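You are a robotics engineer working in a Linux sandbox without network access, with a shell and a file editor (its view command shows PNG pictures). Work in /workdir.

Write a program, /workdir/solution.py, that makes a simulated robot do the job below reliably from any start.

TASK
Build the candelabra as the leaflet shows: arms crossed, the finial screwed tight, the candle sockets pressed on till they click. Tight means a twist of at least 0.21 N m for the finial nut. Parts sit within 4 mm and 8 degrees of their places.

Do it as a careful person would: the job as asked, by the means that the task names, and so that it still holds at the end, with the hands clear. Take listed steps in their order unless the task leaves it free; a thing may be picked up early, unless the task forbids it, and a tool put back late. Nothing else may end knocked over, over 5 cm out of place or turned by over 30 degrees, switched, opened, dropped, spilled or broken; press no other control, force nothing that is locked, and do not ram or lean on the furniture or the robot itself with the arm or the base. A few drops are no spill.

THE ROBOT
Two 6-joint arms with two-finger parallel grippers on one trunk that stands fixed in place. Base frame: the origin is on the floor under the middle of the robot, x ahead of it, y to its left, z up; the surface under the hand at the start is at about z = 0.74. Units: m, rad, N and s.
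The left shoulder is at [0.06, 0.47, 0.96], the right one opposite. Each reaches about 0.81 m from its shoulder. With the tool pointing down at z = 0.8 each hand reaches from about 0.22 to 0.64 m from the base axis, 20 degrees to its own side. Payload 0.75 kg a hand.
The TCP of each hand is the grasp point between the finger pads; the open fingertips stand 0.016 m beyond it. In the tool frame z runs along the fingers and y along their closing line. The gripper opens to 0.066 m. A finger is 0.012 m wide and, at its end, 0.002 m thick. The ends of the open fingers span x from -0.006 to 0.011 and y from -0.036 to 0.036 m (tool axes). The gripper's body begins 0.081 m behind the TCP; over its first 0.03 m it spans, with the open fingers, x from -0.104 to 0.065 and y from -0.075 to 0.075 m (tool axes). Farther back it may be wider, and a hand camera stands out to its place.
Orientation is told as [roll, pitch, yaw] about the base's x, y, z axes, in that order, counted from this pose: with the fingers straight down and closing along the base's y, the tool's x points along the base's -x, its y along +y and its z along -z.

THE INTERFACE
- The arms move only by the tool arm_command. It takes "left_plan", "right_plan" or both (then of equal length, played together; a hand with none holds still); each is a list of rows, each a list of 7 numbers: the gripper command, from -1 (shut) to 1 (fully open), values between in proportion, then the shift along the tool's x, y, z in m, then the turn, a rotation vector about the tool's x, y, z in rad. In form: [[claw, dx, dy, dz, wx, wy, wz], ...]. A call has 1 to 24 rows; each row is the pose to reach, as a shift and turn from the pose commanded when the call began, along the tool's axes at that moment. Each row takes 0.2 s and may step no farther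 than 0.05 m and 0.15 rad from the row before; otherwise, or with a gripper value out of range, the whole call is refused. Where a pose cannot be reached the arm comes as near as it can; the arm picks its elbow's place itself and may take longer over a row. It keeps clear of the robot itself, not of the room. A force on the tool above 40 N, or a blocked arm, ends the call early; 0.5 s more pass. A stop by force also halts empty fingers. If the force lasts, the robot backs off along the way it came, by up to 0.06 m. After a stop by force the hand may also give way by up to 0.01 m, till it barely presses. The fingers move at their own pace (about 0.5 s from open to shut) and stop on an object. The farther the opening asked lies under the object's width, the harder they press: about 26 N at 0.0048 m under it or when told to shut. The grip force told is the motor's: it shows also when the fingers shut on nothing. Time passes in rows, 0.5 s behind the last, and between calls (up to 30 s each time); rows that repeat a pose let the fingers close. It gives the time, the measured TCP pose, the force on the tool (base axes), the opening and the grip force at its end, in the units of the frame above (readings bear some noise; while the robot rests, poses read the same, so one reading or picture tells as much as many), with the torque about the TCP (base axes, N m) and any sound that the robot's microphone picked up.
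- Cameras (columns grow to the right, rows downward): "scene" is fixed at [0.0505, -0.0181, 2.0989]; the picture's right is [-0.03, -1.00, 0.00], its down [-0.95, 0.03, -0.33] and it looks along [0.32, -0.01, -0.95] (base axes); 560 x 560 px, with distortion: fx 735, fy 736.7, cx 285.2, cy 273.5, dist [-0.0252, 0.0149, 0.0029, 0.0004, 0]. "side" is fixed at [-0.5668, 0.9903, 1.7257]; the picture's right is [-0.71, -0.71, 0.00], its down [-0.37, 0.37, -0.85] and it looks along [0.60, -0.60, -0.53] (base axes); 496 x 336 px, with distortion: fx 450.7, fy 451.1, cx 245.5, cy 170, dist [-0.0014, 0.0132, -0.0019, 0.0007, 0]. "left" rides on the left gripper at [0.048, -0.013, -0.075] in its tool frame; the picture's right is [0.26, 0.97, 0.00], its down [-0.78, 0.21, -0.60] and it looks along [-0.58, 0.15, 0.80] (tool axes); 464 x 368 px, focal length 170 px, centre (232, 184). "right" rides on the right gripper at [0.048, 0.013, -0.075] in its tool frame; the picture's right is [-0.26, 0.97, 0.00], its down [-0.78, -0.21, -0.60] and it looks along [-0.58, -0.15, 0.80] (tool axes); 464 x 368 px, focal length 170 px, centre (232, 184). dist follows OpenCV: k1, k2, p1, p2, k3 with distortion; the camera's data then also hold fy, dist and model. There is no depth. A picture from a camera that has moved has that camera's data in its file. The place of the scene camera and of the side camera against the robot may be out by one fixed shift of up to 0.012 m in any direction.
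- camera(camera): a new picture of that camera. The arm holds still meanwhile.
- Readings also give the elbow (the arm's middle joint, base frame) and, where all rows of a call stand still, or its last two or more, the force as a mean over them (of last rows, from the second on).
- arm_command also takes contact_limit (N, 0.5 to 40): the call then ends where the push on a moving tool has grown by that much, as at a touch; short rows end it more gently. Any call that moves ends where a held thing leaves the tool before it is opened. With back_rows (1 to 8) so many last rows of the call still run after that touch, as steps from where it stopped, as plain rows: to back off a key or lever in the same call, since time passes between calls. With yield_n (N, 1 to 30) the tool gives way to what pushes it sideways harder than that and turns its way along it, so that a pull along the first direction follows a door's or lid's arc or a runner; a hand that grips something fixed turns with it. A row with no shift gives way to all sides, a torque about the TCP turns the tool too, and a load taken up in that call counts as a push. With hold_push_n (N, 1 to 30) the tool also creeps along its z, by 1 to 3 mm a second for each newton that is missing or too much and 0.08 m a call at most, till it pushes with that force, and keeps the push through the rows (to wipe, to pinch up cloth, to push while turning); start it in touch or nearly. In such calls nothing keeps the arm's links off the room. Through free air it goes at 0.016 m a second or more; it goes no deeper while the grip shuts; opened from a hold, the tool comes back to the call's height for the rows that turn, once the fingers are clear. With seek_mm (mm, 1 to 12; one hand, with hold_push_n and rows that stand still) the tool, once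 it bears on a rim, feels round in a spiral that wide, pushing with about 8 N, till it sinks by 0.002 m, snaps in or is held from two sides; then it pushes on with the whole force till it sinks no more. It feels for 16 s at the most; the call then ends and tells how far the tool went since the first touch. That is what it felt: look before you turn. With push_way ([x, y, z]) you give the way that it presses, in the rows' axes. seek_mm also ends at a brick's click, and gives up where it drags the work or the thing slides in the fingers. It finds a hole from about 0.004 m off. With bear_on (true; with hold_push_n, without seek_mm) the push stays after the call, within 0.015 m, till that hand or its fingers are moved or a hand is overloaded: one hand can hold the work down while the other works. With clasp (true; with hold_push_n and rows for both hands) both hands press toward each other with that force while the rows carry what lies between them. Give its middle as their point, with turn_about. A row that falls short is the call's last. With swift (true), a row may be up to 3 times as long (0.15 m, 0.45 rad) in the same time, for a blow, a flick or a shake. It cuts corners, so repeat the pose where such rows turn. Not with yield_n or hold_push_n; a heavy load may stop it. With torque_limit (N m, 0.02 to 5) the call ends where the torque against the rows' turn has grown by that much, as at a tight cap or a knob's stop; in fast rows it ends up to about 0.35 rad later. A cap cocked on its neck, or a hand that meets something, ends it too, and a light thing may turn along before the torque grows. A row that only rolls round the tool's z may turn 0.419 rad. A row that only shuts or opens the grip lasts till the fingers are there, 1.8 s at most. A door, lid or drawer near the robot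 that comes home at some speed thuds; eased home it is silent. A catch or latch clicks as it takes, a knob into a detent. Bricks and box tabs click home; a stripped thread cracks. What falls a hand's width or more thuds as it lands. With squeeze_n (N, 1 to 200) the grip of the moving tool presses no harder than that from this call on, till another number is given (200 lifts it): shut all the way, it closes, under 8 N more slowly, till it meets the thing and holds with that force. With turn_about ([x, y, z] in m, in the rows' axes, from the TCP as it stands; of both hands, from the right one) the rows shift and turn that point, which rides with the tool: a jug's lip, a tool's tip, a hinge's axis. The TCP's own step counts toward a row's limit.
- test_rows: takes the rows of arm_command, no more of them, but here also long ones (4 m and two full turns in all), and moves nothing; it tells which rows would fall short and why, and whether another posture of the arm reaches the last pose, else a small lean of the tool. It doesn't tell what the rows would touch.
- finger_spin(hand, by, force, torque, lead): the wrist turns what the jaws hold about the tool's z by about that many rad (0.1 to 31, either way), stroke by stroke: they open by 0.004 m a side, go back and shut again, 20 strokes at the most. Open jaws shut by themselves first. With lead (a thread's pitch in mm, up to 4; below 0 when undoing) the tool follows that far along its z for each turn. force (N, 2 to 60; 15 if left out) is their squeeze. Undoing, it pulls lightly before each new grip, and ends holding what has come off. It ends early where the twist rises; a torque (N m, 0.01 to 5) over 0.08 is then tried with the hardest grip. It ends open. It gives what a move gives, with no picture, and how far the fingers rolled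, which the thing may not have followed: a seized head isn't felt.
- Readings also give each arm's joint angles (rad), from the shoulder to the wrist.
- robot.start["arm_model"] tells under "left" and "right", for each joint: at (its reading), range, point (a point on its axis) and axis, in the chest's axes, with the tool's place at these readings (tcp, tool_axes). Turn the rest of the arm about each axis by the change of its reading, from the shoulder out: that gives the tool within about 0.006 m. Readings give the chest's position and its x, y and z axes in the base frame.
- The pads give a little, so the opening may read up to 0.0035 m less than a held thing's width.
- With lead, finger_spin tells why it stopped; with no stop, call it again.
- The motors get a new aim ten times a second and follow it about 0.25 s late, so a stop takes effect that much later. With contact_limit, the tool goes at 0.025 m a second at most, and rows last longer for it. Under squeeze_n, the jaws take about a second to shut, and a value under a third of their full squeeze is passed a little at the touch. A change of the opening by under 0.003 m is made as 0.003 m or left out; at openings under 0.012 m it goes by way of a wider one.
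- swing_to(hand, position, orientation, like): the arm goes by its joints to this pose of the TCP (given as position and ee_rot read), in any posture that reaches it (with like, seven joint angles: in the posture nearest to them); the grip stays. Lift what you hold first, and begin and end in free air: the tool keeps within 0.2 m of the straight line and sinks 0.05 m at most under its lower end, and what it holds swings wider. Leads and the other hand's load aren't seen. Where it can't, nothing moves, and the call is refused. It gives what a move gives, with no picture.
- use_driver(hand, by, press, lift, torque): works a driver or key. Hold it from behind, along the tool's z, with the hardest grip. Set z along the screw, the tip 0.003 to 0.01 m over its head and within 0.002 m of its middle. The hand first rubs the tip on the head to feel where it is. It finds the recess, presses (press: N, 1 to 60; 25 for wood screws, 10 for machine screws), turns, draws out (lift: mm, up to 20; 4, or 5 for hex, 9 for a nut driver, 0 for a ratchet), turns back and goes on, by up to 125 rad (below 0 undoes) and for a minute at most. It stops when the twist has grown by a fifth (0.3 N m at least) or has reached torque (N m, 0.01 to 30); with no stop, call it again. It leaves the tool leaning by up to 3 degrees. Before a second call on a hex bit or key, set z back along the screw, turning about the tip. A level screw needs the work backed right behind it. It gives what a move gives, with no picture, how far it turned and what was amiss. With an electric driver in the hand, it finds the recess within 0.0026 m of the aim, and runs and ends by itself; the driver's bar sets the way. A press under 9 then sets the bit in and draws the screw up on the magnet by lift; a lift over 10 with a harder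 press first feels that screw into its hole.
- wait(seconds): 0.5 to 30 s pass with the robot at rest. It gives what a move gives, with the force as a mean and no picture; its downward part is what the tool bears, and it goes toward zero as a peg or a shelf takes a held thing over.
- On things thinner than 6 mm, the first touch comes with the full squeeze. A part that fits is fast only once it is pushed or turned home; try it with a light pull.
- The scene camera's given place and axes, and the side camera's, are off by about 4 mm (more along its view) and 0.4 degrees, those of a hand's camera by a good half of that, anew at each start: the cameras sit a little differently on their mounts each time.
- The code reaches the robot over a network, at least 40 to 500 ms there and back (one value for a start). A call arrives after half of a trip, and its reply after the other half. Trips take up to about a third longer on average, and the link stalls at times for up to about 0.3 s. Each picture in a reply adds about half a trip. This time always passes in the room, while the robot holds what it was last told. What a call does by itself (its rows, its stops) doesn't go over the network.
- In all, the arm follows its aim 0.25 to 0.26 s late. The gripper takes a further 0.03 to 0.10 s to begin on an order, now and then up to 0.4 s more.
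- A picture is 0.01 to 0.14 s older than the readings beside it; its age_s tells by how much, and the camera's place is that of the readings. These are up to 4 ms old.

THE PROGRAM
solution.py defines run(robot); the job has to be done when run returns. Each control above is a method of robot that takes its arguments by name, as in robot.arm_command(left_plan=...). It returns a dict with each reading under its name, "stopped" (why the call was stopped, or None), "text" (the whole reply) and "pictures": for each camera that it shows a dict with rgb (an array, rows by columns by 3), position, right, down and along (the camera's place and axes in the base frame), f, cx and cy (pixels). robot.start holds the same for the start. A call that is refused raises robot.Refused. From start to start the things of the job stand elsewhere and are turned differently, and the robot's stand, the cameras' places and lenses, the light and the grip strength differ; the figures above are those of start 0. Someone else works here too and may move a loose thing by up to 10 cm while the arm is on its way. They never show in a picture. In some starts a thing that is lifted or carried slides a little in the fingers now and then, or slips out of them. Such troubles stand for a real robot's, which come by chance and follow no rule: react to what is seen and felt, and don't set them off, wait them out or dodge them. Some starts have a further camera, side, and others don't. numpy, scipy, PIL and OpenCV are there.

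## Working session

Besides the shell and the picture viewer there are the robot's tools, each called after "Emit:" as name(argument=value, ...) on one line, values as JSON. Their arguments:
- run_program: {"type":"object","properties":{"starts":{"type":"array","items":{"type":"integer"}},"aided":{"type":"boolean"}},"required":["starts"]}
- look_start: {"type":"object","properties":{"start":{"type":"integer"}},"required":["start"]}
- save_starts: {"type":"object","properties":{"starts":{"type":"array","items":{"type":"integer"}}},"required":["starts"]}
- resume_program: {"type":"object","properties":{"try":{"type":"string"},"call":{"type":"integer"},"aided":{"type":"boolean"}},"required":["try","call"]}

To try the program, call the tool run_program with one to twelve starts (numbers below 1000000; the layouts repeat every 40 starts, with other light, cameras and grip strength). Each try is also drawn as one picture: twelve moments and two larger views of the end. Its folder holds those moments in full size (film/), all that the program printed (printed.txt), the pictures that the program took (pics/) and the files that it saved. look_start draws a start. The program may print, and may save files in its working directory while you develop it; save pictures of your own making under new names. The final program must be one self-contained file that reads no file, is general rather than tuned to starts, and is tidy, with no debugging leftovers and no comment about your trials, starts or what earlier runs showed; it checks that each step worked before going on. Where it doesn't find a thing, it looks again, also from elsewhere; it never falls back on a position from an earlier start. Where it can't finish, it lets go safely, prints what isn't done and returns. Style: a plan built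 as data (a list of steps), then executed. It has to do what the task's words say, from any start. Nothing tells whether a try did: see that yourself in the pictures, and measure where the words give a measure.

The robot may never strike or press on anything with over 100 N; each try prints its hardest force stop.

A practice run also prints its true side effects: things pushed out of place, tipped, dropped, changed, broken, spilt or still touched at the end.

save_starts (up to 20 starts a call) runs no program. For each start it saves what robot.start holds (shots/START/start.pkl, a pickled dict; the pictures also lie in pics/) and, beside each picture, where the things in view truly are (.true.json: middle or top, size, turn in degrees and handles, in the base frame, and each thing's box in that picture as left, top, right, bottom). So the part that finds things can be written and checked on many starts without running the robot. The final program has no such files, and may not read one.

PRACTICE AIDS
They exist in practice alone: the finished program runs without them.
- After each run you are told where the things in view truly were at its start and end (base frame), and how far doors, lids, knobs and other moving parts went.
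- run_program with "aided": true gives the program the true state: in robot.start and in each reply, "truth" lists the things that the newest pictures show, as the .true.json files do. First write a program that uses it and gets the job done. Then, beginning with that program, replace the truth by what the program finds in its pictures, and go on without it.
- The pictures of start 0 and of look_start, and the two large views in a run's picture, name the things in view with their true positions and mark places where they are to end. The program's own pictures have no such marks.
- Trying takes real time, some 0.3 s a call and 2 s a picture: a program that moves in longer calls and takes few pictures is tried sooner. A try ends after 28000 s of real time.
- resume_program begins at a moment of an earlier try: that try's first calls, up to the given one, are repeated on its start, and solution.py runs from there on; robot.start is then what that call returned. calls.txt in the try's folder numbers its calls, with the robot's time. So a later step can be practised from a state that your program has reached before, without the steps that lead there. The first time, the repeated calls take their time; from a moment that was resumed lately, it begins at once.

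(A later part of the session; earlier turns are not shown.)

```bash
cd /workdir && cat src/c_arm.py src/d_bench.py
```

```text
# ---------------------------------------------------------------- the arms

UPPER_ARM, FOREARM, HAND, BEND = 0.30585, 0.3, 0.19975, 0.196
LOWEST = np.array([-2.6, -1.7, 0.5, -2.9, 0.27, -2.98])
HIGHEST = np.array([2.6, 1.205, 2.95, 2.9, 2.13, 2.98])
STIFFNESS = np.array([250, 300, 250, 70, 70, 15])
WIDEST = 0.066
EMPTY = 0.004  # fingers that shut farther than this hold nothing
TOUCH = 4.0  # the upward force that tells a touch from the joints' friction
SHOULDER_JOINT, ROLL_JOINT = np.eye(6)[1], np.eye(6)[5]
SWING, DYING = np.array([0.008, 0, 0.016, 0.012, 0.012, 0.008]), (1, -0.75, 0.58, -0.42, 0.3, -0.15, 0)

# Sections of a finger (z, x from, x to, thickness) and the boxes of the gripper's body (x, y, z ranges).
FINGER = np.array([(-0.078, -0.028, 0.028, 0.027), (-0.05, -0.028, 0.028, 0.027), (-0.01, -0.0135, 0.016, 0.012),
                   (0.016, -0.004, 0.008, 0.002)])
BODY = [((-0.025, 0.025), (-0.077, 0.077), (-0.102, -0.078)), ((0.025, 0.065), (-0.028, 0.028), (-0.102, -0.081)),
        ((-0.12, -0.04), (-0.026, 0.026), (-0.14, -0.093)), ((-0.04, 0.04), (-0.04, 0.04), (-0.22, -0.102))]


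def finger_points(width, side, heights):
    points = []
    for z in heights:
        front, back, thickness = (np.interp(z, FINGER[:, 0], FINGER[:, k]) for k in (1, 2, 3))
        points += [(x, side * (width / 2 + y), z) for x in np.linspace(front, back, 4) for y in (0, thickness)]
    return np.array(points)


@functools.cache
def hand_points(width):
    """Points on the surface of the gripper, in its own axes."""
    points = [finger_points(width, side, (0.016, 0.008, 0, -0.01, -0.022, -0.036, -0.05, -0.064)) for side in (-1, 1)]
    for box in BODY:
        grid = np.array(list(itertools.product(*(np.linspace(a, b, int((b - a) / 0.022) + 2) for a, b in box))))
        points.append(grid[np.isclose(grid[:, :, None], box).any(axis=(1, 2))])
    return np.vstack(points)


class Arm:
    """One arm. `q` holds its joint angles as read, `aim` those last commanded, `p` and `R` its true tool pose."""
    SPREAD = np.array([0.02, 0.01, 0.01] + [0.05] * 3 + [0.003] * 3 + [0.004] * 3)

    def __init__(self, robot, name):
        self.robot, self.name = robot, name
        self.side = 1 if name == 'left' else -1
        self.shoulder = np.array([0.06, 0.47 * self.side, 0.96])
        self.error = np.zeros(12)  # of the six joints, then of the camera's place and axes
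        self.lag = np.array([[-3, 4, 1, -4, -3, -3], [3, 29, 20, 4, 3, 3]]) / 1000  # while rising, while falling
        self.opening, self.held = WIDEST, None
        self.balks = []  # postures in which the present step has failed
        self.read(robot.start)
        self.aim = self.q - self.lag.mean(axis=0)
        lens = View(robot.start['pictures'][name])
        self.mount = self.R.T @ (lens.c - self.p), self.R.T @ lens.R
        self.rest = self.inverse(np.array([0.04, 0.73 * self.side, 1.05]), attitude(1.6 * self.side))

    def chain(self, q):
        """Elbow, tool place and tool axes at these joint angles."""
        elbow = self.shoulder + UPPER_ARM * (rz(q[0]) @ ry(q[1] + BEND))[:, 2]
        forearm = rz(q[0]) @ ry(q[1] + q[2])
        R = forearm @ rz(q[3]) @ ry(q[4]) @ rz(q[5])
        return elbow, elbow + FOREARM * forearm[:, 2] + HAND * R[:, 2], R

    def inverse(self, p, R):
        wrist = p - HAND * R[:, 2] - self.shoulder
        cosine = (wrist @ wrist - UPPER_ARM ** 2 - FOREARM ** 2) / (2 * UPPER_ARM * FOREARM)
        fold = np.arccos(np.clip(cosine, -1, 1))
        pitch = np.arctan2(np.hypot(*wrist[:2]), wrist[2]) - np.arctan2(FOREARM * np.sin(fold),
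                                                                        UPPER_ARM + FOREARM * np.cos(fold))
        M = (rz(bearing(wrist)) @ ry(pitch + fold)).T @ R
        return np.array([bearing(wrist), pitch - BEND, fold + BEND, bearing(M[:, 2]),
                         np.arccos(np.clip(M[2, 2], -1, 1)), np.arctan2(M[2, 1], -M[2, 0])])

    def pose(self, q):
        return self.chain(q + self.error[:6])[1:]

    def joints(self, p, R, slack=0.0):
        """The joint angles for a tool pose, or None if it is out of reach."""
        q = self.inverse(p, R) - self.error[:6]
        return q if np.all(q > LOWEST - slack) and np.all(q < HIGHEST + slack) else None

    def camera(self, q):
        p, R = self.pose(q)
        return p + R @ (self.mount[0] + self.error[6:9]), R @ turn(self.error[9:]) @ self.mount[1]

    def read(self, reply):
        self.reply, self.width = reply, reply[self.name + '_gripper_width']
        self.push, self.twist = reply[self.name + '_ft_force'][2], reply[self.name + '_wrist_torque'][2]
        axes = Rotation.from_euler('xyz', reply[self.name + '_ee_rot']).as_matrix() @ DOWNWARD
        self.q = self.inverse(np.array(reply[self.name + '_position']), axes)
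        self.p, self.R = self.pose(self.q)

    def heard(self, *sounds):
        return any(sound in line for line in self.reply['text'].splitlines() if 'heard' in line for sound in sounds)

    def look(self):
        view = View(self.robot.camera(camera=self.name)['pictures'][self.name])
        view.eye, view.q = self, self.q
        view.c, view.R = self.camera(self.q)
        view.hide_fingers([self.p + finger_points(self.width, side, (0.016, -0.06)) @ self.R.T for side in (-1, 1)])
        return view

    def rows_between(self, a, b):
        if np.allclose(a[:5], b[:5]):
            return int(abs(b[5] - a[5]) / 0.4) + 1
        poses = [self.chain(q) for q in np.linspace(a, b, 7)]
        return int(6 * max(max(np.linalg.norm(end - p) / 0.046, np.linalg.norm(turn_of(R.T @ axes)) / 0.14)
                           for (_, p, R), (_, end, axes) in zip(poses, poses[1:]))) + 1

    def send(self, aims, **options):
        """Command these joint angles one after the other."""
        steps = []
        for a, b in zip([self.aim, *aims], aims):
            count = self.rows_between(a, b)
            steps += [a + (b - a) * (k + 1) / count for k in range(count)]
        claw = float(np.clip(2 * self.opening / WIDEST - 1, -1, 1))
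        for first in range(0, len(steps), 24):
            _, p0, R0 = self.chain(self.aim)
            rows = [[claw, *(R0.T @ (p - p0)).round(7).tolist(), *turn_of(R0.T @ R).round(7).tolist()]
                    for _, p, R in map(self.chain, steps[first:first + 24])]
            self.read(self.robot.arm_command(**{self.name + '_plan': rows}, **options))
            self.aim = steps[first + len(rows) - 1]
            short = 'out of reach' in self.reply['text'] and 'squeeze_n' not in options
            if short or self.reply['stopped']:
                self.aim = self.q - self.lag.mean(axis=0)
                if 'torque_limit' in options:
                    return
                raise Failed(self.reply['stopped'] or f'the {self.name} arm fell short of its goal')

    def follow(self, path):
        """Pass through these joint angles; each command leads by the lag that friction gives the joint."""
        aims, lag = [], self.q - self.aim
        for before, q in zip([self.q, *path], path):
            lag = np.where(q - before > 3e-4, self.lag[0], np.where(q - before < -3e-4, self.lag[1], lag))
            aims.append(q - lag)
        self.send(aims)

    def straight(self, p, R, step=0.03):
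        """The joint angles along the straight line to a tool pose; it ends with a short step."""
        shift, twist = p - self.p, turn_of(self.R.T @ R)
        count = int(max(np.linalg.norm(shift) / step, np.linalg.norm(twist) / (3.5 * step))) + 1
        path = [self.joints(self.p + shift * t, self.R @ turn(twist * t), 0.06)
                for t in np.r_[1:count, count - 0.3, count] / count]
        if any(q is None for q in path) or np.abs(np.diff([self.q, *path], axis=0)).max() > 1:
            raise Failed(f'the {self.name} arm cannot go straight there')
        return path

    def line(self, p, R=None, step=0.03):
        self.follow(self.straight(p, self.R if R is None else R, step))

    def settle(self, p, R, tolerance=0.001):
        """Take up what friction has left of the way to a tool pose."""
        goal = self.straight(p, R)[-1]
        for _ in range(3):
            if np.linalg.norm(self.p - p) < tolerance or self.push > TOUCH:
                break
            left, lag = goal - self.q, self.q - self.aim
            lag = np.where(left > 0, np.minimum(self.lag[0], lag), np.maximum(self.lag[1], lag))
            self.send([np.where(abs(left) > np.array([1, 1.5, 2, 3, 3, 6]) / 1000, goal - lag, self.aim)])

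    def holding(self, q=None):
        """The part in the hand, where it is at these joint angles."""
        p, R = self.pose(self.q if q is None else q)
        return self.held.moved(p + R @ self.held.p, R @ self.held.R)

    def relative(self, part):
        """The part in the tool's frame."""
        return part.moved(self.R.T @ (part.p - self.p), self.R.T @ part.R)

    def lowered(self, q, offset, z):
        """These joint angles with the shoulder turned so that the tool's point `offset` is at the height z."""
        for _ in range(3):
            p, R = self.pose(q)
            point = p + R @ offset
            q = q + SHOULDER_JOINT * (point[2] - z) / ((point - self.shoulder) @ level(q[0]))
        return q

    def poise(self, p, R, offset, height, tolerance):
        """Come to rest `height` above a tool pose, so that the shoulder alone will bring the tool's point `offset`
        down on its place. Dying swings leave each joint in the middle of its friction; the wrist does the rest."""
        goal, target = self.joints(p, R, 0.1), p + R @ offset
        if goal is None:
            raise Failed(f'the {self.name} arm does not reach the place')
        self.follow([self.lowered(goal, offset, target[2] + height + 0.004)])
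        middle = self.lag.mean(axis=0)
        aim = self.lowered(goal, offset, target[2] + height) - np.r_[0, self.lag[0, 1], middle[2:]]
        self.send([aim + SWING * size for size in DYING])

        def landing(q):
            place, axes = self.pose(self.lowered(q, offset, target[2]))
            return (place + axes @ offset)[:2]

        for tries in range(8):
            miss = target[:2] - landing(self.q)
            if np.linalg.norm(miss) < tolerance * (1 + 0.1 * tries):
                break
            slope = np.array([landing(self.q + 0.001 * joint) - landing(self.q) for joint in np.eye(6)[3:5]]).T / 0.001
            middle[3:5] += (self.q - self.aim - middle)[3:5] / (tries + 2)
            aim[3:5] = self.q[3:5] + np.linalg.solve(slope.T @ slope + 0.0004 * np.eye(2), slope.T @ miss) - middle[3:5]
            self.send([aim + SWING * [0, 0, 0, 1, 1, 0] * size for size in DYING])

    def sink(self, offset, z):
        """Lower the tool's point `offset` to the height z by the shoulder alone; gives the height it came to."""
        left = self.lowered(self.q, offset, z)[1] - self.lag[0, 1] - self.aim[1]
        count = int(abs(left) / 0.006) + 1
        self.send([self.aim + SHOULDER_JOINT * left * (k + 1) / count for k in range(count)])
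        return (self.p + self.R @ offset)[2]

    def compliance(self, offset):
        """How far each joint's command has to lead for a newton of downward push at the tool's point `offset`."""
        heights = np.array([(p + R @ offset)[2] for p, R in map(self.pose, [self.q, *(self.q + 0.001 * np.eye(6))])])
        return (heights[0] - heights[1:]) / 0.001 / STIFFNESS

    def grip(self, opening, squeeze=200):
        self.opening = opening
        self.send([self.aim], squeeze_n=squeeze)

    def reset(self, q):
        """Go to these joint angles by the robot's own means, so that the commanded pose is known exactly."""
        _, p, R = self.chain(q)
        angles = Rotation.from_matrix(R @ DOWNWARD).as_euler('xyz')
        like = np.insert(q * [-self.side, 1, 1, -self.side, 1, -self.side], 2, 0)
        self.read(self.robot.swing_to(hand=self.name, position=p.tolist(), orientation=angles.tolist(),
                                      like=like.tolist()))
        self.aim = q


class Overhead:
    """The scene camera."""
    SPREAD = np.array([0.01] * 3 + [0.008] * 3)

    def __init__(self, robot):
        self.robot, self.error = robot, np.zeros(6)
        self.given = View(robot.start['pictures']['scene'])

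    def camera(self, _):
        return self.given.c + self.error[:3], turn(self.error[3:]) @ self.given.R

    def look(self):
        view = View(self.robot.camera(camera='scene')['pictures']['scene'])
        view.eye, view.q = self, None
        view.c, view.R = self.camera(None)
        return view


# ---------------------------------------------------------------- calibration

def in_sight(part, view):
    """Whether the view shows the part near enough, from above and clear of the fingers."""
    ray = part.at(0, 0.015) - view.c
    distance = np.linalg.norm(ray)
    return (distance / view.f < 0.0024 and -ray[2] > 0.55 * distance
            and view.sample(view.free, view.project(part.outline(view)[0])[None]).mean() > 0.8)


def align(view, parts):
    """Turn an uncalibrated view until the parts lie on what it shows."""
    colours = cv2.GaussianBlur(view.colours() * view.free[..., None], (0, 0), 1.2)
    turns = Rotation.from_rotvec(list(itertools.product(np.arange(-0.14, 0.141, 0.0175), repeat=3))).as_matrix()
    merit = 0
    for part in parts:
        if np.linalg.norm(part.p - view.c) < 0.45 and part.upright:
            score = 1
            for tone, points in part.zones(16):
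                local = (points - view.c) @ view.R @ turns
                pixels = local[..., :2] / np.maximum(local[..., 2:], 0.01) * view.f + view.middle
                score = score * view.sample(colours[..., tone], pixels).mean(axis=1)
            merit = merit + score
    view.R = view.R @ turns[np.argmax(merit)]


def sightings(view, parts, reach):
    """(view, part, height, pixel) for each part that the view shows well: where its middle lies in the picture."""
    found = []
    for part in parts:
        if part.kind != 'rack' and part.upright and in_sight(part, view):
            twin = part.moved(part.p)
            if fit([twin], [view], sliding(twin, reach / 1.8 * np.linalg.norm(part.p - view.c) / view.f)) > 0.5:
                height = twin.outline(view)[0][:, 2].mean() - twin.p[2]
                found.append((view, part, height, view.project(twin.at(0, height))))
    return found


def calibrate(eyes, views, sights):
    """Adjust the errors of arms and cameras, and the parts' places, until all sightings agree."""
    parts = list({id(part): part for _, part, _, _ in sights}.values())
    places = np.array([part.p for part in parts])
    index = np.array([parts.index(part) for _, part, _, _ in sights])
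    rows = np.array([views.index(view) for view, _, _, _ in sights])
    lifted = places[index] + np.outer([height for _, _, height, _ in sights], UP)
    pixels = np.array([(pixel - view.middle) / view.f for view, _, _, pixel in sights])
    focal = np.array([[view.f] for view, _, _, _ in sights])
< truncated lines 294-542 >
...hers = part.moved(part.p), self.others(part)
        if len(edges([part], scene, others)[0]) < 0.4 * len(part.outline(scene)[0]):
            return False
        return fit([twin], [scene], sliding(twin, 0.002), others) < 0.45 or apart(twin.p, part.p) > 0.006

    def find_foot(self, views):
        if fit([part.moved(part.p) for part in self.built], views, sliding(self.foot, 0.003)) > 0.45:
            return True
        for foot in detect(views, ['foot']):
            shift = foot.p - self.foot.p
            for part in self.built:
                part.p = part.p + shift
            return True
        return False

    def find_candles(self, scene):
        for rack, x in itertools.product(self.lying('rack'), CANDLE_HOLES):
            candle = Part('candle', rack.at(x, 0.006))
            tones = min(scene.share(*zone) for zone in candle.zones(60))
            if self.unaccounted(candle) and agreement(candle, [scene], self.built) * tones > 0.5:
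                self.loose.append(candle)

    def find_due(self, kind, yaw, place):
        """Whether a part that left the hand over its place sits there. One that sticks higher up counts as loose."""
        parts = [Part(kind, place.base.at(0, z), rz(yaw)) for z in np.arange(place.rest, place.mouth + 0.003, 0.003)]
        views, others = self.look_at(parts[0].middle, cylinders(parts[-1])[:, 4].max() - 0.015), self.others()
        for part in parts:
            fit([part], views, sliding(part, 0.002) + [np.r_[0.0015 * UP, 0, 0, 0]], others)
        part = max(parts, key=lambda part: agreement(part, views, others))
        if not views or agreement(part, views, others) * np.mean([view.tint(part) for view in views]) < 0.55:
            return False
        seated = part.p[2] < place.base.p[2] + place.rest + 0.005
        (self.built if seated else self.loose).append(part)
        return seated

    def missing(self):
        return missing(KIT[1:] + ['candle'] * 4, self.others())

    def guesses(self, scene):
        """Likely places for the missing parts, as (part, backdrop): as seen from above, from the hands, then on the foot."""
        for look, backdrop in ((lambda: [scene], self.backdrop), (self.look_round, 0)):
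            views, others = look(), self.others()
            chart = Map(views, *WITHIN_REACH, backdrop)
            known = self.others(*self.lying('rack')) if np.ndim(backdrop) else others
            rated = [(score * (0.3 + fit([part], views, sliding(part, 0.002), others)), part)
                     for kind in sorted(set(self.missing())) for lying in {False, 'fallen' in KINDS[kind]}
                     for score, part in candidates(chart, kind, known, 12, lying)
                     if score > 0.1 and (np.ndim(backdrop) or self.lookup(self.bare, part.middle) > 0)]
            yield from ((part, backdrop) for _, part in sorted(rated, key=lambda entry: -entry[0])[:8])
        for heading, kind in itertools.product(HEADINGS[::6], sorted(set(self.missing()))):
            yield resting(kind, self.foot.p + 0.055 * level(heading), rz(heading + np.pi / 2)), 0

    def search(self, scene):
        """Find the parts that are not accounted for, however they lie: a hand goes and looks at each likely place.
        A doubtful find counts only if there is no better one."""
        finds, guesses = [], self.guesses(scene)

        def accept(least):
            for support, part in sorted(finds, key=lambda entry: -entry[0]):
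                if support > least and self.unaccounted(part):
                    self.loose.append(part)
                    self.map_clutter(scene)

        while self.missing() and (guess := next(guesses, None)):
            if self.unaccounted(guess[0]):
                finds.append(self.examine(*guess))
                accept(0.6)
        accept(0.4)

    def examine(self, guess, backdrop):
        """Look closely at a likely place for a part; gives what is there as (support, part). Unless the backdrop
        tells what stood there before, the part has to lie free."""
        views, others = self.look_at(guess.middle, cylinders(guess)[:, 4].max()), self.others()
        if not views:
            return 0, guess
        places = [part for score, part in candidates(map_round(views, guess.middle), guess.kind, others, 2, not guess.upright)
                  if score > 0.1 and 0.006 < apart(part.middle, guess.middle) < 0.05]
        support, part = max((identify(views, place, others) for place in (guess, *places)), key=lambda entry: entry[0])
        if not np.ndim(backdrop):
            support *= (1 + np.mean([view.mat_round(part, others, backdrop) for view in views])) / 2
        return support - 0.15 * (len(views) == 1), part

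    def unaccounted(self, part):
        """Whether a part of this kind is missing, and no known part is in this one's place."""
        own = max(0.016, 0.75 * part.shape['grip'][0])
        return part.kind in self.missing() and all(
            np.linalg.norm(part.middle - other.middle) > (own if other.kind == part.kind else 0.016)
            for other in self.others(*self.lying('rack')))

    def lookouts(self, point, top, headings):
        """The postures in which a hand sees a point along one of these headings, as (cost, arm, joint angles)."""
        others = self.others()
        for arm, rise, heading, lean in itertools.product(self.arms, (0.045, 0.07, 0.1, 0.14), headings, (0, 0.3, 0.6)):
            q = arm.joints(np.r_[(point - (0.025 + lean * 0.1) * level(heading))[:2], top + rise], attitude(heading, lean))
            if q is not None:
                hidden = not unhidden(point[None], arm.camera(q)[0], [o for o in others if apart(o.p, point) > 0.02])[0]
                yield 30 * rise + 0.5 * lean + strain(q) + 2 * hidden, arm, q

    def look_at(self, point, top):
        """Pictures of a point from three sides, taken with the fingers well above the height `top`, and only from
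        where the hand can rise freely."""
        views, columns = [], self.columns()
        for side in np.split(HEADINGS, 3):
            for _, arm, q in sorted(self.lookouts(point, top, side[2:-2]), key=lambda option: option[0]):
                if all(self.clearance(arm, q - SHOULDER_JOINT * lift, WIDEST, columns) > 0.016
                       for lift in np.arange(0, 0.6, 0.05)):
                    arm.opening = WIDEST
                    self.travel(arm, q)
                    views.append(arm.look())
                    break
        return views

    def map_clutter(self, scene):
        """What is neither mat nor a part counts as low along its edge and as tall farther in."""
        chart = Map([scene], *AREA)
        above = chart.layer(0.005)
        mat = np.where(above[..., MAT] + above[..., SOLID] > 0.9, above[..., MAT] > 0.5, self.mat)
        for part in self.others():
            mat |= chart.covered(part, 0.012 + 0.4 * (cylinders(part)[:, 4].max() - TABLE) * (part in self.loose))
        self.mat = mat = cv2.morphologyEx(np.uint8(mat), cv2.MORPH_OPEN, np.ones((7, 7))) > 0
        rows, columns = np.flatnonzero(mat.sum(axis=1) > 100), np.flatnonzero(mat.sum(axis=0) > 40)
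        table = np.zeros(mat.shape, bool)
        table[rows[0]:, :columns[-1]] = True

        def distance(free):
            return cv2.distanceTransform(np.uint8(free), cv2.DIST_L2, 5) * Map.CELL

        depth = distance(table & ~mat)
        self.clutter = [(distance(depth < 0.005) - 0.005, TABLE + 0.04), (distance(depth < 0.022), TABLE + 0.2)]
        self.ground = np.minimum(distance(table), self.clutter[0][0])

    @staticmethod
    def lookup(field, points):
        cells = np.rint((points[..., :2] - AREA[0]) / Map.CELL).astype(int)
        cells = np.clip(cells, 0, np.subtract(field.shape, 1))
        return field[cells[..., 0], cells[..., 1]]

    def clearance(self, arm, q, opening, columns, held=None):
        """The least gap between the arm, with what it holds, and everything else."""
        elbow, p, R = arm.chain(q + arm.error[:6])
        hand = hand_points(round(opening, 3))
        points = p + hand @ R.T
        gap = (points[hand[:, 2] < -0.04, 2] - TABLE).min()
        if held is not None:
            points = np.vstack([points, p + (held.p + surface(held.kind) @ held.R.T) @ R.T])
        forearm = np.linspace(p - HAND * R[:, 2], elbow, 8)
        for cloud, radius in ((points, 0), (forearm, 0.04)):
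            beam = outside(cloud[:, 0] - 0.181, abs(cloud[:, 2] - 0.805) - 0.031)
            fields = [outside(self.lookup(field, cloud), cloud[:, 2] - top) for field, top in self.clutter]
            gap = min(gap, np.min([beam, gaps(cloud, columns), *fields]) - radius)
        plinth = outside(abs(points - arm.shoulder)[:, :2].max(axis=1) - 0.108, points[:, 2] - arm.shoulder[2])
        return min(gap, plinth.min())

    @staticmethod
    def ascent(arm, q, room):
        """The way straight up from these joint angles until the shoulder alone can lift the hand, as (gap, path)."""
        (p, R), path, options, least = arm.pose(q), [q], [], min(room(q) - 0.002, 0.012)
        while path[-1] is not None and len(path) < 9:
            options.append((min(room(path[-1] - SHOULDER_JOINT * lift) for lift in np.arange(0.04, 0.6, 0.04)), path))
            if options[-1][0] > least:
                break
            path = path + [arm.joints(p + 0.025 * len(path) * UP, R, 0.05)]
        return max(options, key=lambda option: option[0])

    def travel(self, arm, goal, margin=0.02):
        """Take the arm to these joint angles, over whatever is in the way. The other arm goes to rest first."""
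        if goal is None:
            raise Failed(f'the {arm.name} arm does not reach the place')
        if goal is not arm.rest:
            self.park(arm)
        room = functools.partial(self.clearance, arm, opening=max(arm.opening, arm.width), columns=self.columns(),
                                 held=arm.held)
        (_, up), (landing, down) = self.ascent(arm, arm.q, room), self.ascent(arm, goal, room)
        ends, routes = [(q, arm.pose(q)[0]) for q in (up[-1], down[-1])], []
        for height in np.arange(min(p[2] for _, p in ends), 1.26, 0.03):
            a, b = (q - SHOULDER_JOINT * min(max(height - p[2], 0) / apart(p, arm.shoulder), 0.9) for q, p in ends)
            routes.append((min(map(room, np.linspace(a, b, 2 * arm.rows_between(a, b) + 4))), a, b))
            if routes[-1][0] >= margin:
                break
        gap, a, b = max(routes, key=lambda route: route[0])
        if gap < min(margin, 0.004) or landing < min(room(goal) - 0.004, 0):
            arm.balks.append(goal)
            raise Failed(f'there is no free way for the {arm.name} arm')
        way = [*up, a, b, *down[::-1]]
        corners = [q for before, q in zip(way, way[1:]) if abs(q - before).max() > 0.001] or [goal]
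        last = [arm.q, *corners][-2]
        arm.follow(corners[:-1] + [goal + (last - goal) * 0.3 / arm.rows_between(last, goal), goal])
        if abs(arm.q - arm.aim - arm.lag.mean(axis=0)).max() > 0.03:
            arm.reset(arm.aim)

    def park(self, *busy):
        for arm in self.arms:
            if arm not in busy and arm.aim is not arm.rest:
                self.travel(arm, arm.rest)
                arm.reset(arm.rest)

    def best_pose(self, arm, poses, opening, columns, rise, spent=0.0, limit=np.inf):
        """Of these tool poses, the one with the most room and the least strain and lean, as (cost, index)."""
        rated, best = [], (limit, None)
        for index, (p, R) in enumerate(poses):
            q = arm.joints(p, R)
            above = None if q is None else arm.joints(p + rise * UP, R)
            if above is not None:
                balks = sum(abs(q - balk).max() < 0.4 for balk in arm.balks)
                rated.append((spent + max(strain(q), strain(above)) + 1.5 * (1 + R[2, 2]) + balks, index, q))
        for cost, index, q in sorted(rated, key=lambda entry: entry[0]):
            if cost >= best[0]:
                break
            gap = self.clearance(arm, q, opening, columns)
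            if gap > 0.003 and cost + 3 * (1 - min(gap / 0.02, 1)) ** 2 < best[0]:
                best = cost + 3 * (1 - min(gap / 0.02, 1)) ** 2, index
        return best

    def best_hand(self, poses, opening, columns, rise):
        """The arm that takes one of these tool poses best, and the index of that pose."""
        (_, index), arm = min(((self.best_pose(arm, poses, opening, columns, rise), arm) for arm in self.arms),
                              key=lambda option: option[0][0])
        return arm, index

    def plan(self, part, goals, rise, columns):
        """The best Move that takes the part to one of the poses `goals` from `rise` above it; with no goals, the best
        way to pick it up. Where there is none, the cost is infinite."""
        best, likes = Move(np.inf, part), likenesses(part)
        for arm, (cost, held) in itertools.product(self.arms, holds(part)):
            opening, picks = opening_for(held), [tool_pose(like, held) for like in likes]
            cost, pick = self.best_pose(arm, picks, opening, columns, LOOK, cost, best.cost)
            if pick is None or not fits_round(part, picks[pick], opening):
                continue
            if not goals:
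                best = Move(cost, part, arm, likes[pick].R, held)
                continue
            puts = [tool_pose(goal, held) for goal in goals]
            cost, goal = self.best_pose(arm, puts, min(pinch(held)[0] + 0.01, opening), columns, rise, cost, best.cost)
            if goal is not None:
                best = Move(cost, part, arm, likes[pick].R, held, goals[goal])
        return best

    def spots(self, part, axes, near, columns, count):
        """Free places on the mat for the part with one of these axes, the roomiest and best in reach first."""
        grid = np.array(list(itertools.product(np.arange(0.24, 0.66, 0.015), np.arange(-0.5, 0.55, 0.015), [TABLE])))
        rated = []
        for R in axes:
            model = resting(part.kind, np.zeros(3), R)
            room = np.full(len(grid), 0.035)
            for x, y, radius, _, _ in cylinders(model)[::1 + len(model.shape['body']) // 5]:
                points = grid + [x, y, 0]
                room = np.minimum(room, np.minimum(self.lookup(self.ground, points), gaps(points, columns)) - radius)
            reach = np.hypot(*(grid - near.shoulder).T[:2])
            costs = -60 * room + 20 * np.maximum(abs(reach - 0.42) - 0.08, 0) + np.hypot(*(grid - part.p).T[:2])
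            rated += [(cost, resting(part.kind, point, R)) for cost, point in zip(costs[room > 0.012], grid[room > 0.012])]
        chosen = []
        for _, spot in sorted(rated, key=lambda entry: entry[0]):
            if all(apart(spot.p, other.p) > 0.04 or abs(spot.R - other.R).max() > 0.55 for other in chosen):
                chosen.append(spot)
                if len(chosen) == count:
                    break
        return chosen
```

```bash
cd /workdir && sed -n 228,298p src/b_vision.py
```

```text
        return self.c + ray * (z - self.c[2]) / ray[2]

    @staticmethod
    def sample(image, pixels):
        if not pixels.size:
            return np.zeros(pixels.shape[:-1] + image.shape[2:])
        return cv2.remap(image, np.float32(pixels[..., 0]), np.float32(pixels[..., 1]), cv2.INTER_LINEAR)

    def region(self, points):
        """The pixels within the outline of these points."""
        outline = cv2.convexHull(np.int32(np.clip(self.project(points), -4000, 4000)))
        return cv2.fillConvexPoly(np.zeros(self.free.shape, np.uint8), outline, 1)

    def covered(self, parts):
        """The pixels that these parts may cover."""
        mask = np.zeros(self.free.shape, np.uint8)
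        for x, y, radius, bottom, top in cylinders(*parts):
            mask |= self.region(solid((radius + 0.003, bottom), (radius + 0.003, top)) + [x, y, 0])
        return mask

    def plain(self):
        return self.colours()

    def share(self, tone, points):
        """How much of what shows at these points has the tone."""
        free, share = (self.sample(image, self.project(points)[None]) for image in (self.free, self.plain[..., tone]))
        return ((free * share).sum() + 1) / (free.sum() + 1)

    def tint(self, part):
        """The share of the part's own tone in what shows in its place."""
        return self.share(*next(part.zones(60)))

    def mat_round(self, part, others, backdrop):
        """The share of mat in what shows round the part."""
        band = (cv2.dilate(self.covered([part]), np.ones((11, 11))) > self.covered([part, *others])) & (self.free > 0.9)
        return self.colours(backdrop)[band, MAT].mean() if band.any() else 1.0

    def hide_fingers(self, fingers):
        near = cv2.dilate(sum(map(self.region, fingers)), np.ones((25, 25)))
        light = self.rgb.max(axis=2)
        dark = np.uint8(near * (light < max(0.42 * np.median(light[near == 0]), 1.6 * np.median(light[near > 0]))))
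        dark = cv2.morphologyEx(dark, cv2.MORPH_OPEN, np.ones((3, 3)))
        self.free[cv2.dilate(dark, np.ones((5, 5))) > 0] = 0

    def tones(self):
        """Green, blue and brightness of each pixel, as logarithms against those of the mat."""
        red, green, blue = np.moveaxis(np.log(self.rgb + 10), 2, 0)
        tones = np.dstack([green - (red + blue) / 2, blue - red, (red + green + blue) / 3])
        mat = tones[(tones[..., 0] > 0.1) & (abs(tones[..., 1]) < 0.25)]
        return tones - np.float32(np.median(mat, axis=0) if len(mat) else (0.16, 0, 4.8))

    def without(self, parts):
        """The tones that the picture would have without these parts, but with the bare rack."""
        tones = self.tones() * (1 - self.covered(parts))[..., None]
        for rack in (self.covered([part]) > 0 for part in parts if part.kind == 'rack'):
            tones[rack] = np.median(self.tones()[rack], axis=0)
        return tones

    def colours(self, backdrop=0):
        """How much each pixel looks like MAT, GREY, PURPLE, PINK, WARM, BRIGHT, DIM and anything SOLID. What has the
        tones of the backdrop counts as mat."""
        tones = self.tones()
        green, blue, light = np.moveaxis(tones, 2, 0)
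        solid = ramp(np.minimum(*(np.linalg.norm((tones - usual) * [1, 0.5, 0], axis=2) for usual in (0, backdrop))),
                     0.055, 0.115)
        gem = ramp(-green, 0.26, 0.36) * solid
        warm = ramp(-blue, 0.18, 0.3) * (solid - gem)
        pink = gem * ramp(-blue, -0.1, 0.1)
        return np.float32(np.dstack([1 - solid, solid - gem - warm, gem - pink, pink, warm,
                                     ramp(light, -0.3, 0.2), ramp(-light, -0.55, -0.1), solid]))
```

```bash
cd /workdir && sed -n 290,312p src/c_arm.py; sed -n 1,232p src/d_bench.py
```

```text
    rows = np.array([views.index(view) for view, _, _, _ in sights])
    lifted = places[index] + np.outer([height for _, _, height, _ in sights], UP)
    pixels = np.array([(pixel - view.middle) / view.f for view, _, _, pixel in sights])
    focal = np.array([[view.f] for view, _, _, _ in sights])
    cuts = np.cumsum([len(eye.error) for eye in eyes])

    def misfit(x):
        *errors, shifts = np.split(x, cuts)
        for eye, error in zip(eyes, errors):
            eye.error = error * eye.SPREAD
        for view in views:
            view.c, view.R = view.eye.camera(view.q)
        shifts = np.c_[shifts.reshape(-1, 2), np.zeros(len(parts))] * 0.02
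        for part, place in zip(parts, places + shifts):
            part.p = place
        local = np.einsum('ni,nij->nj', lifted + shifts[index] - np.array([view.c for view in views])[rows],
                          np.array([view.R for view in views])[rows])
        return np.r_[((local[:, :2] / local[:, 2:] - pixels) * focal / 0.45).ravel(), x]

    x = np.r_[np.concatenate([eye.error / eye.SPREAD for eye in eyes]), np.zeros(2 * len(parts))]
    for scale in (6.0, 2.0):
        x = least_squares(misfit, x, loss='cauchy', f_scale=scale, max_nfev=15).x
    return np.linalg.norm(misfit(x)[:2 * len(sights)].reshape(-1, 2), axis=1) * 0.45


# ---------------------------------------------------------------- the table and the ways over it

KIT = ['rack', 'arm', 'arm', 'purple bead', 'purple bead', 'pink bead', 'finial', 'spacer'] + ['ring', 'socket'] * 4
AREA = (0.12, -0.72), (0.84, 0.62)
HEADINGS = np.radians(np.arange(-180, 180, 10))
OPENINGS = 0.026, 0.036, 0.046, 0.056, 0.066
LOOK = 0.05  # how far above its goal the hand stops for a picture

# Poses for the left hand (x, y, z, heading, direction and amount of a tilt); the right hand mirrors them.
SURVEY = [(0.36, 0.27, 1.0, -0.6, 0, 0), (0.40, 0.34, 0.97, -2.3, 0, 0), (0.44, 0.2, 0.97, -2.2, -0.6, 0.35),
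          (0.34, 0.30, 0.97, -1.6, 1.2, 0.4), (0.36, 0.02, 0.97, -1.1, 0, 0), (0.27, 0.2, 0.97, -0.5, 2.6, 0.3),
          (0.54, 0.22, 0.97, -0.4, 0, 0), (0.33, 0.12, 0.97, 0.2, 2.4, 0.35), (0.42, 0.15, 0.97, 1.0, 0, 0),
          (0.36, 0.22, 0.97, 0.9, -2.1, 0.4)]

# A planned move: `arm` takes `part`, seen as having the axes `axes`, so that it is `held`, and brings it to `goal`.
Move = collections.namedtuple('Move', 'cost part arm axes held goal', defaults=[None] * 4)

# A part's place on the candelabra: it has to find its way in at the height `mouth` over `base`, and ends at `rest`.
Place = collections.namedtuple('Place', 'base rest mouth')


def missing(kinds, parts):
    """The entries of `kinds` for which there is no part."""
    return list((collections.Counter(kinds) - collections.Counter(part.kind for part in parts)).elements())


def likenesses(part):
    """The poses in which the part looks as it does now."""
    turns = HEADINGS if abs(part.R[2, 2]) > 0.9 and 'period' not in part.shape else (0, np.pi)
    return [part.moved(part.p, part.R @ rz(angle)) for angle in turns]


def side_holds(part):
    """The ways to take hold of a part across its axis, as (cost, the part in the tool's frame)."""
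    (_, height, reach), top = part.shape['grip'], part.shape['body'][0][2]
    leans = part.shape.get('leans', (0, 0.15, 0.3, 0.45, 0.6, 0.7, 0.78, 0.85))
    if not part.upright:
        leans = np.outer((0.73, 0.6, 0.9, 0.4, 1.25, np.pi / 2, 1.9, 2.2, 2.4), (1, -1)).ravel()
    for lean, twist in itertools.product(leans, (-0.5, -0.25, 0, 0.25, 0.5) if part.kind == 'arm' else (0,)):
        R = attitude(twist, lean)
        p = height * UP - reach * R[:, 2]
        tips = p[2] + finger_points(0, 1, [0.016]) @ R[2]
        if part.inverted:
            p[2] -= max(tips.max() + 0.002 - top, 0)
        else:
            p[2] += max(0.002 + 0.002 * (abs(lean) > 0.65) - tips.min(), 0)
            p[0] -= 0.001 * np.sign(R[0, 2]) * (not part.upright)
        yield 0.3 * (part.kind == 'arm' and abs(twist) < 0.4), part.moved(-R.T @ p, R.T)


def end_holds(part):
    """The ways to take hold of a part on its side by its two ends."""
    for line, lean in itertools.product((part.R[:, 2], -part.R[:, 2]), (0, 0.3, 0.6)):
        R = attitude(bearing(line) - np.pi / 2, lean)
        R = turn(np.cross(R[:, 1], line)) @ R
        p = part.middle - (0.014 if part.kind == 'arm' else 0.009) * R[:, 2]
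        yield 1.0, part.moved(R.T @ (part.p - p), R.T @ part.R)


def holds(part):
    if abs(part.R[2, 2]) > 0.5 or part.kind == 'candle':
        return side_holds(part)
    return end_holds(part) if part.kind == 'arm' else itertools.chain(side_holds(part), end_holds(part))


def rough_grips(part, leans, opening):
    """Tool poses with the fingers round a part anywhere along its length and from any side."""
    along = {'arm': 0.05 * part.R[:, 0], 'candle': 0.03 * part.R[:, 2]}.get(part.kind, 0)
    for k, heading, lean in itertools.product((0, -1, 1) if np.any(along) else (0,), HEADINGS, leans):
        (x, y, z), R = part.middle + k * along, attitude(heading, lean)
        p = np.r_[[x, y] - 0.009 * R[:2, 2], max(z - 0.011, TABLE + 0.003 + 0.006 * abs(lean)) - 0.016 * R[2, 2]]
        if fits_round(part, (p, R), opening - 0.004):
            yield p, R


def fits_round(part, pose, opening):
    """Whether the open hand at this pose keeps clear of the part that it is to take."""
    return gaps(pose[0] + hand_points(round(opening, 3)) @ pose[1].T, cylinders(part)).min() > 0.002


def pinch(held):
    """How wide a held part is between the fingers, and its point between their pads."""
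    if abs(held.R[1, 2]) > 0.9:
        return held.shape['body'][0][2], held.middle
    return held.shape['grip'][0], held.at(0, held.shape['grip'][1])


def tool_pose(part, held):
    """The tool pose that has the held part where `part` is."""
    R = part.R @ held.R.T
    return part.p - R @ held.p, R


def opening_for(held):
    return 0.064 if abs(held.R[1, 2]) > 0.9 else min(pinch(held)[0] + 0.016, 0.064)


def over(p):
    """The place over a tool place from which the hand looks at it and comes down, clear of the robot's beam."""
    return p + LOOK * UP + [np.clip(0.225 - p[0], 0, 0.025), 0, 0]


def strain(q):
    """How near the joints are to their ends."""
    return (np.maximum(1 - np.minimum(q - LOWEST, HIGHEST - q) / 0.35, 0) ** 2).sum() + 0.15 * q[3] ** 2


def gaps(points, columns):
    """How far each point is from the nearest of these cylinders."""
    low, high = points.min(axis=0) - 0.07, points.max(axis=0) + 0.07
    x, y, radius, _, top = columns.T
    near = (x + radius > low[0]) & (x - radius < high[0]) & (y + radius > low[1]) & (y - radius < high[1])
    x, y, radius, bottom, top = columns[near & (top > low[2])].T[:, :, None]
    beyond = np.maximum(points[:, 2] - top, np.where(bottom > TABLE + 0.08, bottom - points[:, 2], -1))
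    return outside(np.hypot(points[:, 0] - x, points[:, 1] - y) - radius, beyond).min(axis=0, initial=0.07)


def grounded(columns):
    """The cylinders with the room under them, which a hand from above cannot get at."""
    return np.minimum(columns, [np.inf, np.inf, np.inf, TABLE, np.inf])


def in_the_way(part, columns, margin):
    return any(gaps(np.array([(x, y, TABLE)]), columns)[0] < radius + margin for x, y, radius, _, _ in cylinders(part))


def outside(beside, above):
    return np.where(np.minimum(beside, above) > 0, np.hypot(beside, above), np.maximum(beside, above))


class Bench:
    """What is known of the table: the loose parts, the candelabra so far and whatever else is in the way."""

    def __init__(self, robot):
        self.robot, self.overhead = robot, Overhead(robot)
        self.arms = [Arm(robot, 'left'), Arm(robot, 'right')]
        self.loose, self.built = [], []
        self.clutter = [(np.zeros((1, 1)), TABLE + 0.19)]  # (map of the distance to it, its height)
        self.ground = self.mat = None
        self.bare = np.ones((1, 1))  # the distance to what else stood on the table at the survey
        self.backdrop = 0  # the tones of the scene camera's picture without the parts
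        self.reserved = np.zeros((0, 5))  # cylinders where nothing may be put down
        self.due = None  # (kind, yaw, Place) of the part that is being put in its place

    @property
    def foot(self):
        return self.built[0]

    def placed(self, kind):
        return [part for part in self.built if part.kind == kind]

    def lying(self, kind):
        return [part for part in self.loose if part.kind == kind]

    def others(self, *parts):
        return [part for part in self.loose + self.built if part not in parts]

    def columns(self, *parts):
        return grounded(cylinders(*self.others(*parts)))

    def look_round(self):
        """Pictures of the table from both hands."""
        views = []
        for arm in self.arms:
            for x, y, z, heading, way, tilt in SURVEY:
                R = turn(tilt * level(way * arm.side - np.pi / 2)) @ attitude(heading * arm.side)
                poses = (arm.inverse(np.array([x, y * arm.side, z + rise]), R) for rise in (0, 0.04, 0.08, 0.12))
                q = next((q for q in poses if not self.built or self.clearance(arm, q, WIDEST, self.columns()) > 0.02), None)
                if q is not None:
                    arm.opening = WIDEST
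                    self.travel(arm, q, margin=0.02 * bool(self.built))
                    views.append(arm.look())
        return views

    def survey(self):
        """Find the parts from above, then calibrate the arms and their cameras on them."""
        self.park()
        for eye in (*self.arms, self.overhead):
            eye.error = 0 * eye.error
        scene = self.overhead.look()
        parts = detect([scene], ['foot'] + KIT)
        views = self.look_round()
        for view in views:
            align(view, parts)
        for reach in (6, 3):
            sights = sightings(scene, parts, 2.5) + [s for view in views for s in sightings(view, parts, reach)]
            misses = calibrate([*self.arms, self.overhead], [scene, *views], sights)
        for arm in self.arms:
            arm.read(arm.reply)
            if sum(view.eye is arm and miss < 1 for (view, *_), miss in zip(sights, misses)) < 12:
                raise Failed(f'the {arm.name} camera saw too little to be calibrated')
        self.park()
        scene = self.overhead.look()
        found = detect([scene], ['foot'] + KIT)
        found += detect(views, missing(['foot'] + KIT, found), found)
        if 'foot' in missing(['foot'], found):
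            raise Failed('the foot is not to be seen')
        self.built = [part for part in found if part.kind == 'foot']
        self.loose = [part for part in found if part.kind == 'rack' or part.kind != 'foot' and part.score > 0.5]
        self.built.append(Part('rod', self.foot.p))
        self.find_candles(scene)
        self.mat = Map(views, *AREA).layer(0.005)[..., MAT] > 0.5
        self.map_clutter(scene)
        self.search(scene)
        if not self.missing():
            self.backdrop, self.bare = scene.without(self.others()), self.ground

    def scan(self):
        """Look at the whole table afresh: keep the parts that are where they were, and search for the others.
        Tells whether the part that was due has turned out to sit in its place."""
        self.park()
        scene = self.overhead.look()
        if not self.find_foot([scene]) and not self.find_foot(self.look_round()):
            raise Failed('the foot is not to be seen')
        scene.free[scene.covered(self.built) > 0] = 0
        self.loose = [part for part in self.loose if not self.gone(part, scene)]
        if not self.lying('rack'):
            self.loose += detect([scene], ['rack'], self.others())
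        self.find_candles(scene)
        self.map_clutter(scene)
        seated = self.due and self.due[0] in self.missing() and self.find_due(*self.due)
        self.due = None
        self.search(scene)
        return seated

    def gone(self, part, scene):
        """Whether the scene camera sees the part's place without the part."""
        twin, others = part.moved(part.p), self.others(part)
        if len(edges([part], scene, others)[0]) < 0.4 * len(part.outline(scene)[0]):
            return False
```

```bash
cd /workdir && cat src/e_hands.py
```

```text
# ---------------------------------------------------------------- taking, carrying and setting down

def standing(kind):
    """The axes with which a part of this kind may be stood on the table."""
    return [rz(angle) for angle in HEADINGS[:18:2]] if kind == 'arm' else [np.eye(3)]


def halfway(kind):
    """The axes with which a fallen part may be let go: on its side, or so that it rights itself."""
    return [tipped(kind, angle, KINDS[kind].get('rights', np.pi / 2)) for angle in HEADINGS[::3]]


def confirm(bench, view, part):
    """Find a loose part in a hand's picture near the place where it is thought to be, and lying as it is thought to."""
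    others = bench.others(part)
    support = fit([part], [view], sliding(part, 0.005), others)
    if support < 0.68:
        rival, seen = identify([view], part, others)
        if support < (0.45 if part.R[2, 2] > 0.99 else 0.33) or rival > support + 0.12 and abs(seen.R[:, 2] - part.R[:, 2]).max() > 0.3:
            bench.loose.remove(part)
            raise Failed(f'the {part.kind} is not where it was')


def gauge(arm, view):
    """Measure how the part lies in the fingers; where it does not show as expected, it may have slid."""
    x, y, z = arm.R.T
    rated = []
    for scale in (1, 3):
        part = arm.holding()
        pads = arm.R @ (pinch(arm.held)[1] - arm.held.p)
        freedom = [np.r_[0.003 * scale * x, 0, 0, 0], np.r_[0.0007 * y, 0, 0, 0], np.r_[0.0015 * scale * z, 0, 0, 0],
                   turning(y, 0.03 * scale ** 1.5, pads)] + [turning(UP, 0.02)] * (part.kind == 'arm')
        rated.append((fit([part], [view], freedom) - 0.04 * (scale - 1), part))
        if rated[0][0] > 0.7:
            break
    support, part = max(rated, key=lambda entry: entry[0])
    if support < 0.35:
        raise Failed(f'the {part.kind} does not lie in the fingers as it should')
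    arm.held = arm.relative(part)


def descend(arm, p, R):
    arm.line(p + 0.012 * UP, R)
    arm.settle(p + 0.012 * UP, R, 0.0015)
    arm.line(p, R, 0.006)


def close_on(arm, part):
    arm.grip(0)
    if not -0.005 < arm.width - pinch(arm.relative(part))[0] < 0.004:
        raise Failed(f'the fingers did not close on the {part.kind}')


def pick_up(bench, move):
    arm, part = move.arm, move.part
    arm.opening, part.R = opening_for(move.held), move.axes
    p, R = tool_pose(part, move.held)
    bench.travel(arm, arm.joints(over(p), R, 0.05))
    confirm(bench, arm.look(), part)
    p, R = tool_pose(part, move.held)
    descend(arm, p, R)
    arm.settle(p, R, 0.0012)
    if arm.push > TOUCH:
        arm.line(arm.p + 0.0015 * UP)
    close_on(arm, part)
    arm.held = arm.relative(part)
    arm.held.p[1] -= pinch(arm.held)[1][1]
    bench.loose.remove(part)
    arm.line(over(arm.p), R, 0.015)
    gauge(arm, arm.look())


def let_go(arm, rise):
    """Open the fingers a little and draw them off, upward unless one lies under the part; gives the part as left."""
    part, arm.held = arm.holding(), None
    arm.grip(min(arm.width + 0.011, WIDEST))
    arm.line(arm.p + rise * (UP if abs(arm.R[2, 1]) < 0.3 else -arm.R[:, 2]), step=0.02)
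    return part


def put_down(bench, arm, goal):
    p, R = tool_pose(goal, arm.held)
    bench.travel(arm, arm.joints(p + LOOK * UP, R, 0.1))
    with contextlib.suppress(Failed):
        gauge(arm, arm.look())
    p, R = tool_pose(goal, arm.held)
    descend(arm, p, R)
    left = let_go(arm, LOOK)
    if goal.upright:
        bench.loose.append(goal.moved(np.r_[left.p[:2], goal.p[2]]))
        confirm(bench, arm.look(), bench.loose[-1])
    else:
        arm.line(arm.p + LOOK * UP)
        bench.scan()


def put_back(bench, arm):
    """Put the held part down on the nearest free place."""
    part, columns = arm.holding(), bench.columns()
    axes = standing(part.kind) if part.upright else [rz(angle) @ part.R for angle in HEADINGS[::3]]
    spots = bench.spots(part, axes, arm, np.vstack([columns, bench.reserved]), 24)
    goals = [like for spot in spots for like in likenesses(spot)]
    _, best = bench.best_pose(arm, [tool_pose(goal, arm.held) for goal in goals], arm.width + 0.011, columns, LOOK)
    if best is None:
        raise Failed(f'there is no place to put the {part.kind} down')
    put_down(bench, arm, goals[best])


def best_spot(bench, part, axes, onward, reserved=()):
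    """The best Move to a free place, counting what `onward` says it will cost to go on from there."""
    columns = bench.columns(part)
    best = Move(np.inf, part)
    spots = [bench.spots(part, axes, arm, np.vstack([columns, bench.reserved, *reserved]), 40) for arm in bench.arms]
    if apart(part.p, bench.arms[0].shoulder) > apart(part.p, bench.arms[1].shoulder):
        spots.reverse()
    for tried, spot in enumerate(filter(None, itertools.chain(*itertools.zip_longest(*spots)))):
        if best.cost < (8 if tried > 16 else 1 if part.upright else 3):
            break
        move = bench.plan(part, likenesses(spot), LOOK, columns)
        if move.cost < best.cost:
            best = min(best, move._replace(cost=move.cost + onward(spot)), key=lambda option: option.cost)
    return best


def set_aside(bench, part, onward=None, reserved=()):
    """The best Move that stands a part on a free place from where it can go on; else one that turns it part way."""
    def later(spot):
        return bench.plan(spot, [], 0, np.vstack([bench.columns(part, *bench.built), bench.reserved[:1]])).cost

    def rising(spot):
        stood = likenesses(resting(part.kind, spot.middle, np.eye(3)))
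        return 0 if 'rights' in part.shape else bench.plan(spot, stood, LOOK, bench.columns(part)).cost + 2

    move = best_spot(bench, part, standing(part.kind), onward or later, reserved)
    if move.cost > 8 and not part.upright:
        return min(move, best_spot(bench, part, halfway(part.kind), rising, reserved), key=lambda move: move.cost)
    return move


def neighbours(bench, part):
    """The movable parts round this one, those first that are likeliest to be in a hand's way."""
    return sorted((other for other in bench.loose if other is not part and other.kind != 'rack'),
                  key=lambda other: min(apart(column, part.middle) - column[2] - column[4] / 2
                                        for column in cylinders(other)))


def make_room(bench, part):
    """The Move that takes away a neighbour which keeps the hands from this part."""
    for count in (1, 2, 3, 4):
        cost, group = min(((bench.plan(part, [], 0, bench.columns(part, *group)).cost, group)
                           for group in itertools.combinations(neighbours(bench, part)[:4], count)),
                          key=lambda option: option[0], default=(np.inf, ()))
        if cost < bench.plan(part, [], 0, bench.columns(part)).cost - 0.5:
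            return min((set_aside(bench, neighbour, None, cylinders(part) + [0, 0, 0.12, 0, 0]) for neighbour in group),
                       key=lambda move: move.cost)
    return Move(np.inf, part)


def seize(bench, arm, part, opening):
    """Count a part as held if the fingers have closed on something."""
    if not EMPTY < arm.width < opening - 0.003:
        raise Failed(f'the fingers did not close on the {part.kind}')
    arm.held = arm.relative(part)
    bench.loose.remove(part)


def pull_clear(bench, part):
    """Pinch a part wherever the fingers get round it, and lay it on a free place; tells whether there was a way."""
    for opening in OPENINGS:
        poses = list(rough_grips(part, (0, 0.3, 0.6, 0.8), opening))
        arm, index = bench.best_hand(poses, opening, bench.columns(part), LOOK)
        if index is not None:
            break
    else:
        return False
    (p, R), before, arm.opening = poses[index], part.middle, opening
    bench.travel(arm, arm.joints(over(p), R, 0.05))
    confirm(bench, arm.look(), part)
    descend(arm, p + part.middle - before, R)
    arm.grip(0)
    seize(bench, arm, part, opening)
    arm.line(over(arm.p), R, 0.015)
    put_back(bench, arm)
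    return True


def way_out(bench, arm, part, p, R, opening):
    """The level way back from a tool pose under the candelabra, as (cost, the place where there is free air above)."""
    true, columns = cylinders(*bench.others(part)), bench.columns(part)
    held, gap = part.moved(R.T @ (part.p - p), R.T @ part.R), 0.02
    for place in p - np.outer(np.arange(0, 0.17, 0.012), level(bearing(R[:, 2]))):
        q, above = arm.joints(place, R), arm.joints(place + LOOK * UP, R)
        if q is None or (gap := min(gap, bench.clearance(arm, q, opening, true, held))) < 0.003:
            break
        if above is not None and min(bench.clearance(arm, joints, opening, columns, held) for joints in (q, above)) > 0.014:
            return strain(q) + 3 * (1 - gap / 0.02) ** 2 + sum(abs(above - balk).max() < 0.4 for balk in arm.balks), place
    return np.inf, p


def draw_out(bench, part):
    """Reach in under the candelabra's arms for a part, and lay it on a free place; tells whether there was a way."""
    options = [(*way_out(bench, arm, part, p, R, opening), arm, p, R, opening) for opening in OPENINGS[1:]
               for p, R in rough_grips(part, (0.85, 0.7, -0.55), opening - 0.004) for arm in bench.arms]
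    cost, start, arm, p, R, opening = min(options, key=lambda option: option[0], default=[np.inf] * 6)
    if cost == np.inf:
        return False
    arm.opening = opening
    bench.travel(arm, arm.joints(start + LOOK * UP, R))
    descend(arm, start + 0.003 * UP, R)
    with contextlib.suppress(Failed):
        arm.line(p + 0.002 * UP, R, 0.01)
        arm.settle(p, R, 0.0015)
        arm.grip(0)
        seize(bench, arm, part, opening)
        arm.line(start + 0.006 * UP, R, 0.01)
    arm.line(start + 0.006 * UP, R)
    arm.line(start + LOOK * UP, R, 0.015)
    if not arm.held or arm.width < EMPTY:
        raise Failed(f'the {part.kind} did not come out from under the arms')
    put_back(bench, arm)
    return True


def carry(bench, move):
    """Make a Move on the table, or else something that will make it possible."""
    way = move if move.arm else make_room(bench, move.part)
    if way.arm:
        pick_up(bench, way)
        put_down(bench, way.arm, way.goal)
        return
    close = [other for other in neighbours(bench, move.part)[:2] if in_the_way(other, cylinders(move.part), 0.04)]
    if not any(pull(bench, part) for part in (move.part, *close) for pull in (pull_clear, draw_out)):
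        raise Failed(f'there is no way to move the {move.part.kind}')


def take(bench, kind, goals, rise):
    """Get a part of this kind into the hand that can bring it to one of the goals, as (arm, goal). On the way a part
    may have to be stood up, brought nearer or freed of a neighbour."""
    for _ in range(8):
        if not bench.lying(kind):
            raise Failed(f'no {kind} is to be seen')
        direct = sorted((bench.plan(part, goals, rise, bench.columns(part)) if part.upright else Move(np.inf, part)
                         for part in bench.lying(kind)), key=lambda move: (move.cost, not move.part.upright))
        detour = best = direct[0]
        for part in (move.part for move in direct if best.cost > (8 if kind == 'candle' else 4)):
            detour = set_aside(bench, part, lambda spot: bench.plan(spot, goals, rise, bench.columns(part)).cost)
            if detour.arm:
                break
        if best.arm and best.cost <= detour.cost:
            pick_up(bench, best)
            return best.arm, best.goal
        carry(bench, detour)
    raise Failed(f'the {kind} cannot be brought to its place')
```

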